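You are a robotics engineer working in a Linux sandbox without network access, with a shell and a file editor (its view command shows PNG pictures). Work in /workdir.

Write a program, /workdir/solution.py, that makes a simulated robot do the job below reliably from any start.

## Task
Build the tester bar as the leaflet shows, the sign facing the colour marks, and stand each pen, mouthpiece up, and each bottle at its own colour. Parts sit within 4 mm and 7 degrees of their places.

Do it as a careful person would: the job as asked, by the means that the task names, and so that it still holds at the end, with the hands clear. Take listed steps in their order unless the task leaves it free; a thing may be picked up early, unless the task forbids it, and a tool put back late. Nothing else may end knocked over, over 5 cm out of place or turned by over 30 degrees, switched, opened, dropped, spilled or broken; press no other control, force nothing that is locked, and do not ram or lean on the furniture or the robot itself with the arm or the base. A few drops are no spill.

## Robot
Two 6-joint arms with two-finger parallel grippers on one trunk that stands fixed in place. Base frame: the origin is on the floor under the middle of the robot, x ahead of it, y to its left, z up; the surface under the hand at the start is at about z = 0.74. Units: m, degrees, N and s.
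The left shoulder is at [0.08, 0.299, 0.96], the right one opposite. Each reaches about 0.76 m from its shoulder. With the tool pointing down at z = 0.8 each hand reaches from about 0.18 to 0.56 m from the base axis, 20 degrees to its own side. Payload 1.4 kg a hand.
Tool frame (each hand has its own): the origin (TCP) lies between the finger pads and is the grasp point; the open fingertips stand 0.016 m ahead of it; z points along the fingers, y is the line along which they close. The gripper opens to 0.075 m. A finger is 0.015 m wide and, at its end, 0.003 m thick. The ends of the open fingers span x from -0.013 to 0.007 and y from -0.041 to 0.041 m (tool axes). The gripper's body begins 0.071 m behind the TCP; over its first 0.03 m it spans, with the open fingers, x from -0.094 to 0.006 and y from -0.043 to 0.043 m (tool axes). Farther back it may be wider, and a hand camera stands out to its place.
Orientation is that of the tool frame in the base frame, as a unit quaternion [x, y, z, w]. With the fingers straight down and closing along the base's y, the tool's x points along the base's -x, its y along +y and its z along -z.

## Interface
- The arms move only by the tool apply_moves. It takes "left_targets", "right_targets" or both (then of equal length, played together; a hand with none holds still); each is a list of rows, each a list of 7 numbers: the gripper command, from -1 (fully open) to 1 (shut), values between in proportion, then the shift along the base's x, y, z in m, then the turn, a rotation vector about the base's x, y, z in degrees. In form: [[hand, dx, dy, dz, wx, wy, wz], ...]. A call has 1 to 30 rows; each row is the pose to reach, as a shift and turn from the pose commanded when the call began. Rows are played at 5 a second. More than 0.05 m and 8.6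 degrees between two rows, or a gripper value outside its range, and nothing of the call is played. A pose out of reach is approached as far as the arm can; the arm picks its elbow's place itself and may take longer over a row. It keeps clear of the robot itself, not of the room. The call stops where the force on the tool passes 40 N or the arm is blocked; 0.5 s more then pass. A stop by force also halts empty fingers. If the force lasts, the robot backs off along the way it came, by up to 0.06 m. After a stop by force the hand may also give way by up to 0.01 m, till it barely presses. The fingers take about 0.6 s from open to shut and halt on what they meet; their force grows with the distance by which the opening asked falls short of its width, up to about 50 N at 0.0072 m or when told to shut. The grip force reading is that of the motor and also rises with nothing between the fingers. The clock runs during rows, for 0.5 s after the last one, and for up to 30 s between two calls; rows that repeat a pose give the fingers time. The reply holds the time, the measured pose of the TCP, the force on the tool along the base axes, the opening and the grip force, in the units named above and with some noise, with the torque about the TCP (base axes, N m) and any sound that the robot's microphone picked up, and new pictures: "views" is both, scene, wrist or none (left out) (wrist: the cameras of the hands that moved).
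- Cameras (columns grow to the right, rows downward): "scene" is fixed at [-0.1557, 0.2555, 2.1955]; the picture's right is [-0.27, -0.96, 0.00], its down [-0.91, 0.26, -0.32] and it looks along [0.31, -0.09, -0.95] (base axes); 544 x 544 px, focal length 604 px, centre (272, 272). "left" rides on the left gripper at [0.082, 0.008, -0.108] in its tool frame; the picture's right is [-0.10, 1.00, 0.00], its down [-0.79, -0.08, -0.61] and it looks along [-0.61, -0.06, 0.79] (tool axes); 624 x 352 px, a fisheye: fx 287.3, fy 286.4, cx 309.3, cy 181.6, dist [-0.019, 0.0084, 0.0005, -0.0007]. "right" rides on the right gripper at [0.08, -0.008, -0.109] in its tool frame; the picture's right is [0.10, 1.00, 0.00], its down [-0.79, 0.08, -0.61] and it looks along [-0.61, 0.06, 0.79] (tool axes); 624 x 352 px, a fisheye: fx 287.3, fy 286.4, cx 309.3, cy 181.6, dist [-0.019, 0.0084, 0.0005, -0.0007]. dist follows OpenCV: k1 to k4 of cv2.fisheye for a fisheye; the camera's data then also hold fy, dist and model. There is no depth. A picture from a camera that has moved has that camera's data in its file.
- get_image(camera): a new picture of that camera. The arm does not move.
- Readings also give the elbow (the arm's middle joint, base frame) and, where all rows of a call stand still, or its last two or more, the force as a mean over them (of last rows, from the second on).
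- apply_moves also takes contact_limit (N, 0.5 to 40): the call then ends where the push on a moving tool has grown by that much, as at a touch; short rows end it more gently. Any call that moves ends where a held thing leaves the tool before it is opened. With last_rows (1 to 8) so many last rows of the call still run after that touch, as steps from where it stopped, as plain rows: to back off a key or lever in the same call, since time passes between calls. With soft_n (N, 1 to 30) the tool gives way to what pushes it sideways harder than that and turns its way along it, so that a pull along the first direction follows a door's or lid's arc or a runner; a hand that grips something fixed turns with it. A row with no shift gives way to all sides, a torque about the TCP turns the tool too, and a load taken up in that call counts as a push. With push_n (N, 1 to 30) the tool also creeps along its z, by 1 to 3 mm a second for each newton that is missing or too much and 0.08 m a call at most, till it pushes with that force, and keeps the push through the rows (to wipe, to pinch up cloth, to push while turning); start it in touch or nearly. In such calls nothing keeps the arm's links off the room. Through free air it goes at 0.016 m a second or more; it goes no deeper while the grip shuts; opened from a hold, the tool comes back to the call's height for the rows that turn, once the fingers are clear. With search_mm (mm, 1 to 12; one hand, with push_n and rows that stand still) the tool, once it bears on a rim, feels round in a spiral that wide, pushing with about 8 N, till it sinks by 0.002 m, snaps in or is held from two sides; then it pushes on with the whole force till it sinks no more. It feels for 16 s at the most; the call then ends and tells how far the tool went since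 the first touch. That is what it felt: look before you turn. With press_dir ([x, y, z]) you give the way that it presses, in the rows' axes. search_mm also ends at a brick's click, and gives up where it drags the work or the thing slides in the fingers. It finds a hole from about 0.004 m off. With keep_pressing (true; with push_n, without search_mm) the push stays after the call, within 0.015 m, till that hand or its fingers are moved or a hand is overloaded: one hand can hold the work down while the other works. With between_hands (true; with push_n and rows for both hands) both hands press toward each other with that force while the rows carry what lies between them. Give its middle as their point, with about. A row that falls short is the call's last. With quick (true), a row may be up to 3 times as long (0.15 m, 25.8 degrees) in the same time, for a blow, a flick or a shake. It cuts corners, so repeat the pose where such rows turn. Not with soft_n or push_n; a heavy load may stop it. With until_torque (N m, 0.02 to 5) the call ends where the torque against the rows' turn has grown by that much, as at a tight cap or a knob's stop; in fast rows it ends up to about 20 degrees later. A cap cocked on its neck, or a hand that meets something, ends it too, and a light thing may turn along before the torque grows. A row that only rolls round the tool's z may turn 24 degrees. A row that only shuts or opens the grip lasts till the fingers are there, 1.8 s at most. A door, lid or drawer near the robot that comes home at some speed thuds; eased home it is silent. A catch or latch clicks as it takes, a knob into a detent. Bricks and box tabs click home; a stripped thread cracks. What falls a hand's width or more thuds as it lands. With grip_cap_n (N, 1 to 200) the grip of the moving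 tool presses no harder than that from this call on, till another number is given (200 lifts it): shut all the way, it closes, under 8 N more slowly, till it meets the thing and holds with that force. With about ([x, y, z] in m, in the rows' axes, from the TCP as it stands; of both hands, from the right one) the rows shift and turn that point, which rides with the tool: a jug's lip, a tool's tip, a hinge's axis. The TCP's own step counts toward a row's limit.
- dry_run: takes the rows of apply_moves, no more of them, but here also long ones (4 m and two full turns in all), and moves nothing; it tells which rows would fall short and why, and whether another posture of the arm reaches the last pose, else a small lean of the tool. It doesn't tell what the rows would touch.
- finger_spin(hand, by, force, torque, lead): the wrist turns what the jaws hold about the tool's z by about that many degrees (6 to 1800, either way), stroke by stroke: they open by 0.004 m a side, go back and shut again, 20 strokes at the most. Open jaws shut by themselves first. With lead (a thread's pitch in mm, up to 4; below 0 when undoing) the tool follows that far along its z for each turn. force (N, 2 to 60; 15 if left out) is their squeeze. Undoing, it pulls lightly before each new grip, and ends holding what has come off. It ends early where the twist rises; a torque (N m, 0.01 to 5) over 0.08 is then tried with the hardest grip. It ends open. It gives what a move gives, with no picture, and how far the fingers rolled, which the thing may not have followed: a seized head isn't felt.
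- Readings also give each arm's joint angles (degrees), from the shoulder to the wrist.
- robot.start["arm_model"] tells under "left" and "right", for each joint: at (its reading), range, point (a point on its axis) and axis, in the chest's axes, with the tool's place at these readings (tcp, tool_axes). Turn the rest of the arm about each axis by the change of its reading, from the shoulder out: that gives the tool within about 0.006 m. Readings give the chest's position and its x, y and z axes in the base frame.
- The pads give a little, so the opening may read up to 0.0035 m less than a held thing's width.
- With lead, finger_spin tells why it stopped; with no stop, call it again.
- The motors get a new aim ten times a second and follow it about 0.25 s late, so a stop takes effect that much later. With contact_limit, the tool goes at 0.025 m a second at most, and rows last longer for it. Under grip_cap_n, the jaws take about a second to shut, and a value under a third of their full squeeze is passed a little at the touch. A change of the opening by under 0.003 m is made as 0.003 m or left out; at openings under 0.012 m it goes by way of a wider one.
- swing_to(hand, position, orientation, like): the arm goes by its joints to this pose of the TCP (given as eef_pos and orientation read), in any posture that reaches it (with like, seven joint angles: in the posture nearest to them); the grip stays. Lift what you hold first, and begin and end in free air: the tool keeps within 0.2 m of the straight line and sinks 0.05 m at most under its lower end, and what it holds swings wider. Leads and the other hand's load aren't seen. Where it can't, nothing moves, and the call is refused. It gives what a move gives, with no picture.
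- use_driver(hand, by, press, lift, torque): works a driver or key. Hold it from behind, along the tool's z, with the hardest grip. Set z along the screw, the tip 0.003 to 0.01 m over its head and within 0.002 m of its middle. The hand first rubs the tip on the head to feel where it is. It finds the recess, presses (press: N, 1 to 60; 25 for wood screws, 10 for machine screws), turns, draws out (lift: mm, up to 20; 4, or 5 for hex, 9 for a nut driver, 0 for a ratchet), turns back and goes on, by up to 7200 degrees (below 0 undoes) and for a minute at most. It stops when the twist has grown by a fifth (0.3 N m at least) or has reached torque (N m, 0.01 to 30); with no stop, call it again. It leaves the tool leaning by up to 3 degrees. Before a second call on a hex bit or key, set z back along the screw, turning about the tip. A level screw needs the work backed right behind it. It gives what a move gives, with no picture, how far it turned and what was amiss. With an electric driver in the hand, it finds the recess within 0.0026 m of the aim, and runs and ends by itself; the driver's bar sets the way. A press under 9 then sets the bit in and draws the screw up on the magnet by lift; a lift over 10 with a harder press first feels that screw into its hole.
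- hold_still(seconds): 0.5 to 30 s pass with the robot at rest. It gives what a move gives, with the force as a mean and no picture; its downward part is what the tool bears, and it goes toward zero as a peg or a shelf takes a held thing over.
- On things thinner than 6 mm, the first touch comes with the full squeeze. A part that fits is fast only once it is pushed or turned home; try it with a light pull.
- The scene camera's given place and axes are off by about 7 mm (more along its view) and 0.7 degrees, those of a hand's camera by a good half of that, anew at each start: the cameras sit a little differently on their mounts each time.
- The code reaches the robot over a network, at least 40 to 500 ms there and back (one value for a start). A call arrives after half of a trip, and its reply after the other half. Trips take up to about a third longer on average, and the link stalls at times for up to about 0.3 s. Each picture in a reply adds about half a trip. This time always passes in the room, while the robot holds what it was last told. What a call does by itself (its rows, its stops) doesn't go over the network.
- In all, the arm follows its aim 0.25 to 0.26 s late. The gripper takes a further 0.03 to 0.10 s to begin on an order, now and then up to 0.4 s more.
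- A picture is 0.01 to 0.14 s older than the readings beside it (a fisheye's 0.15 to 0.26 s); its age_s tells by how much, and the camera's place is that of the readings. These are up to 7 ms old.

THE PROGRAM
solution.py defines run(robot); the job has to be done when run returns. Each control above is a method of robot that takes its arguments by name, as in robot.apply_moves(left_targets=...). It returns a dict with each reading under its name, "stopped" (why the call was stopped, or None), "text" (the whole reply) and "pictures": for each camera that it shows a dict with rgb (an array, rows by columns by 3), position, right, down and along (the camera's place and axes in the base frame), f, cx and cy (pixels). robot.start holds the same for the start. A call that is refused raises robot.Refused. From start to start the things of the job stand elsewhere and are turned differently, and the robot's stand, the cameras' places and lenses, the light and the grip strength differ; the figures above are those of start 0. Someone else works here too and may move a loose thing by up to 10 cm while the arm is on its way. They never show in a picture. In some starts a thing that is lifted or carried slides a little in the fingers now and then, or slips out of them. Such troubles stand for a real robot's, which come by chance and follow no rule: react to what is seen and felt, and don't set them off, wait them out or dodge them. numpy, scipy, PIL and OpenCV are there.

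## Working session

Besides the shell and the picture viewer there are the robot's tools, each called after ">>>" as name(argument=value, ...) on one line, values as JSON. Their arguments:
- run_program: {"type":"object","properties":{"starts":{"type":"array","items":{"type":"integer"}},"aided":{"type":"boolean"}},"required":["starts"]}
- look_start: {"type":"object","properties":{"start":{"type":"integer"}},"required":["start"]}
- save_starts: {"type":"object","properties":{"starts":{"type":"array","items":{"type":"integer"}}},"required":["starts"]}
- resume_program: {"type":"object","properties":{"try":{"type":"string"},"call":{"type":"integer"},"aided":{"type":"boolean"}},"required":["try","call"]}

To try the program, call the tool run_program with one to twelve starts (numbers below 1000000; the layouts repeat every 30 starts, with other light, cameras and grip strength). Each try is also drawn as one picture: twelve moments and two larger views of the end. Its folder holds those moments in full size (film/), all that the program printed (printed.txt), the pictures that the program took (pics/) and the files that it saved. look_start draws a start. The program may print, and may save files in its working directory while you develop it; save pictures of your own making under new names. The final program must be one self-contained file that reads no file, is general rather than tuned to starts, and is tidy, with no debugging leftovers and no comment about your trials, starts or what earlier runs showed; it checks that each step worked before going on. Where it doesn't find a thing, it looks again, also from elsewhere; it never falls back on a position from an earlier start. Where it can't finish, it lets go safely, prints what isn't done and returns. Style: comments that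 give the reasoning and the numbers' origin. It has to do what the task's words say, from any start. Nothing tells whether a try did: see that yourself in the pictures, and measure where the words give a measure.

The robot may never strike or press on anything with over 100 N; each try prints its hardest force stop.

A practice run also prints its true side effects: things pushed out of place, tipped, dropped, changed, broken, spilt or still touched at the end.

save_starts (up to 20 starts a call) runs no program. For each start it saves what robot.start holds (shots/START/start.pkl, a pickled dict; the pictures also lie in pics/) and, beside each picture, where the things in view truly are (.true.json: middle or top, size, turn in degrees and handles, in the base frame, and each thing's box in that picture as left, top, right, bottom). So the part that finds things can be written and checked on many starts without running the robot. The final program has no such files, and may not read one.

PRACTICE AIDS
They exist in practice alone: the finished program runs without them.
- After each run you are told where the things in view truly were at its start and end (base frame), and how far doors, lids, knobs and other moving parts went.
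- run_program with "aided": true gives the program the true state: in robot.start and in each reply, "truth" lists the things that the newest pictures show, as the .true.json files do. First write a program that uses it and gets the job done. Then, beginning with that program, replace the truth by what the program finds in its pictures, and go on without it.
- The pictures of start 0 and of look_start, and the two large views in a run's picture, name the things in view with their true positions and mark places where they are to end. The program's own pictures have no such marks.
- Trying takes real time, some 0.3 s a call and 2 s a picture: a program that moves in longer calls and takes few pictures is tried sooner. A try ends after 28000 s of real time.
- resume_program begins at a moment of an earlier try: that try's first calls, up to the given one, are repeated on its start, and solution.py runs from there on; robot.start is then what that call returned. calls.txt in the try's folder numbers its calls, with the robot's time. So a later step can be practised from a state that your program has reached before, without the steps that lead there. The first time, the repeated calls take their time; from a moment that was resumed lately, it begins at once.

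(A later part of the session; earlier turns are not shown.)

View /workdir/v/ends_a.png

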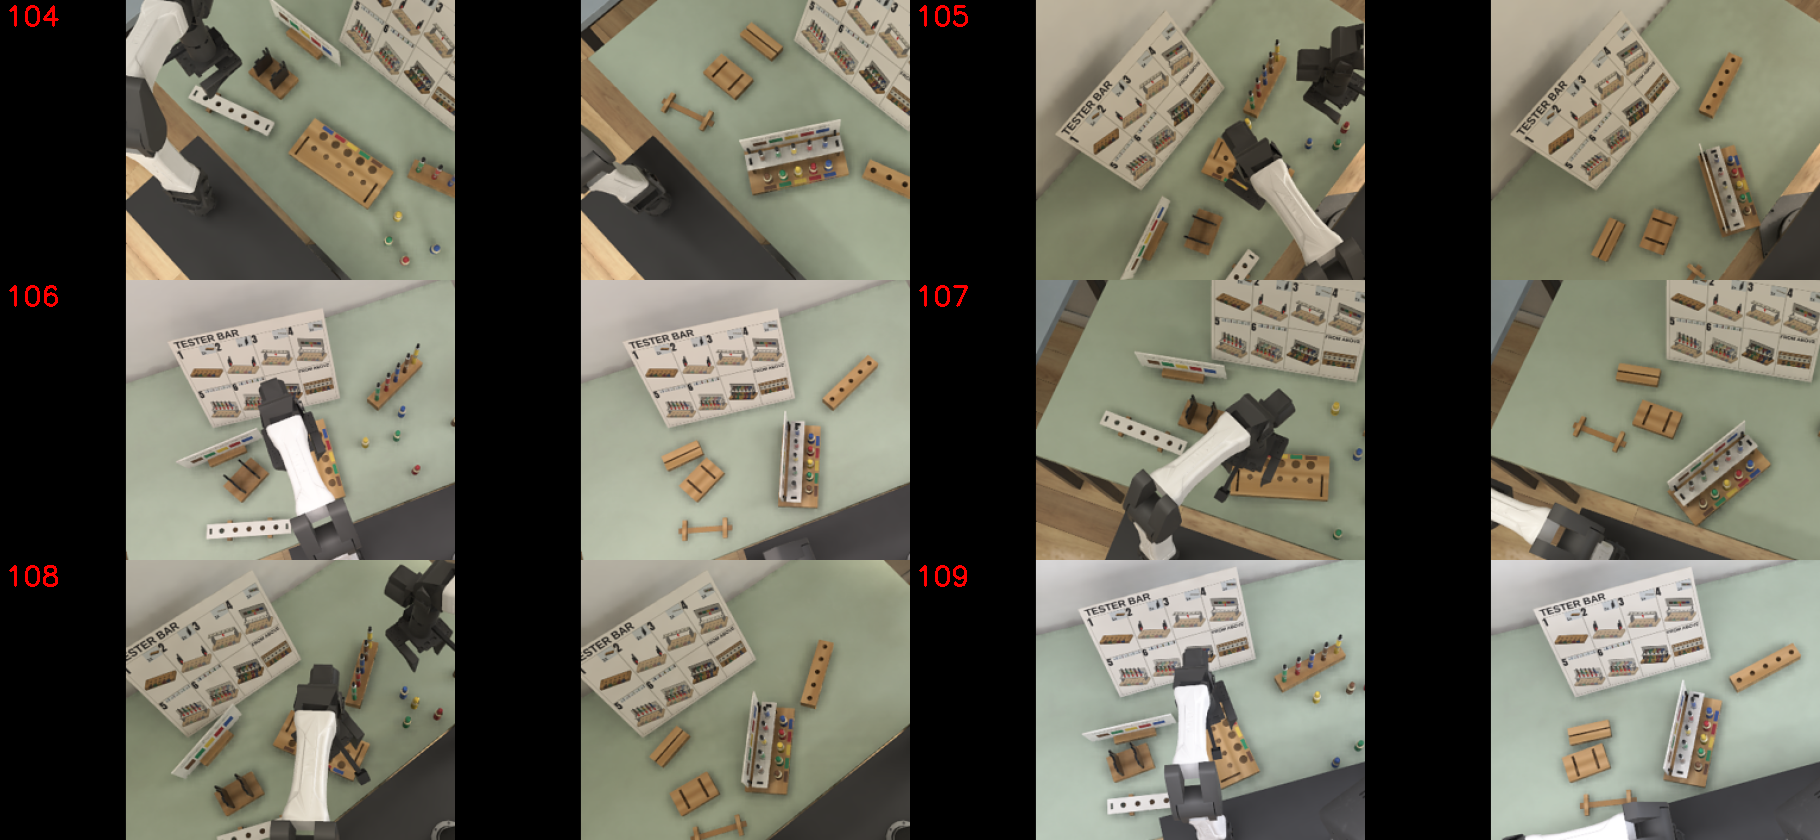

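View /workdir/v/ends_b.png

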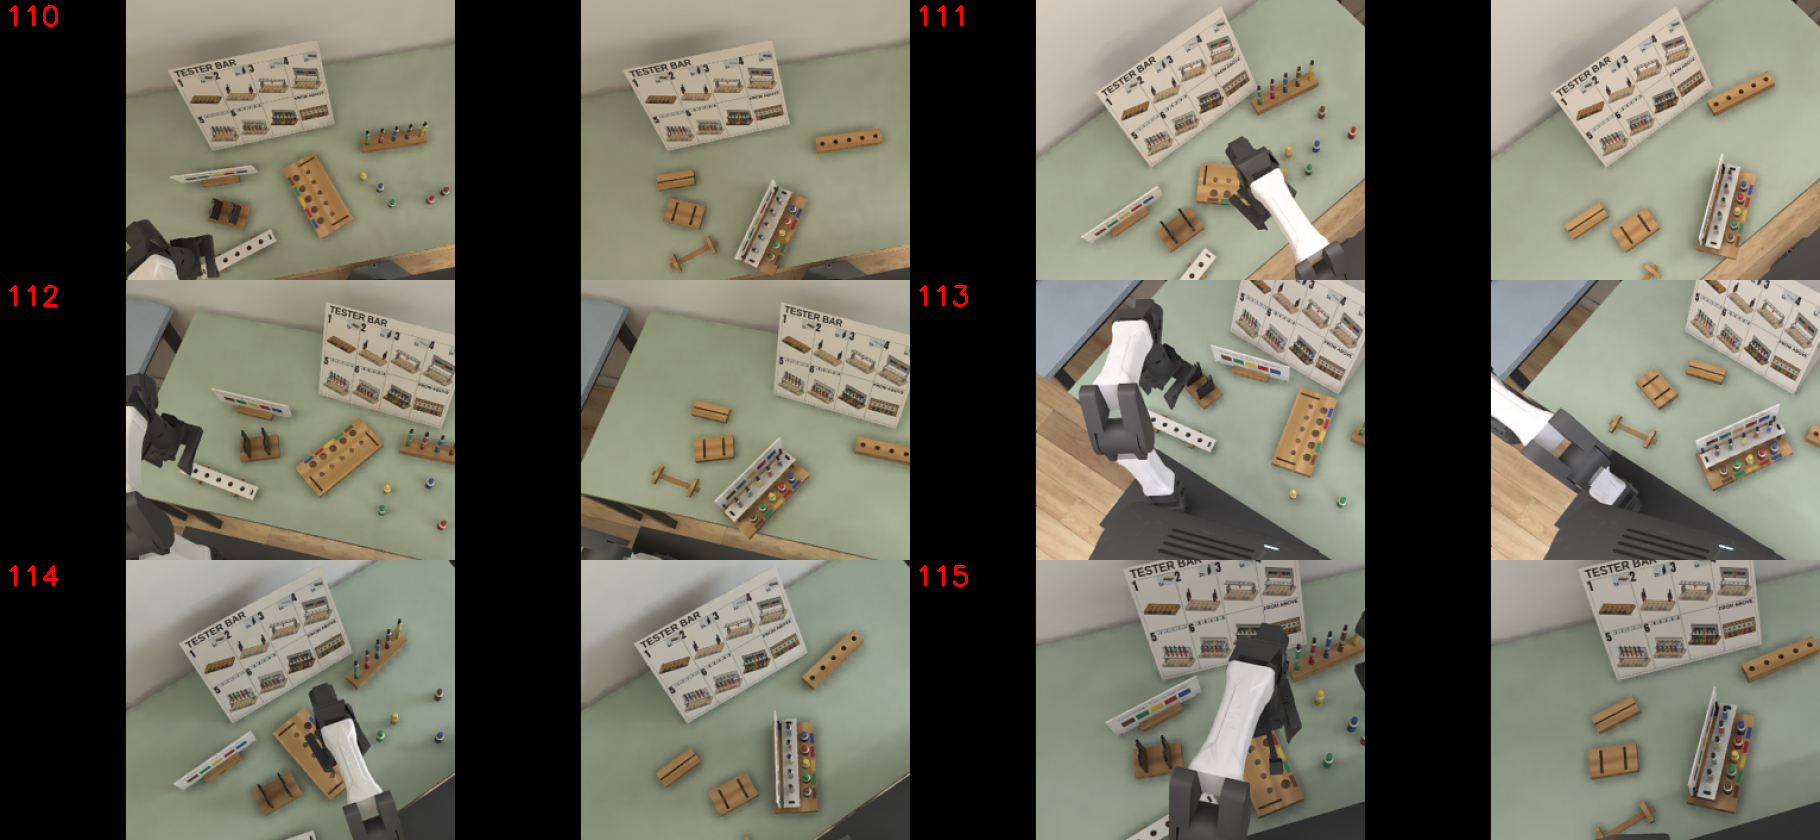

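```bash
cd /workdir && cmp solution.py sol_047.py && echo same && python3 -m py_compile solution.py && wc -l solution.py && grep -nE "open\(|pickle|truth|imwrite|\.save\(|np\.load" solution.py | head
```

```text
same
2310 solution.py
761:        return self.save(), self.covariance.copy()
785:        bodies, saved = self.bodies(), self.save()
818:        self.restore(self.save(), step)
```

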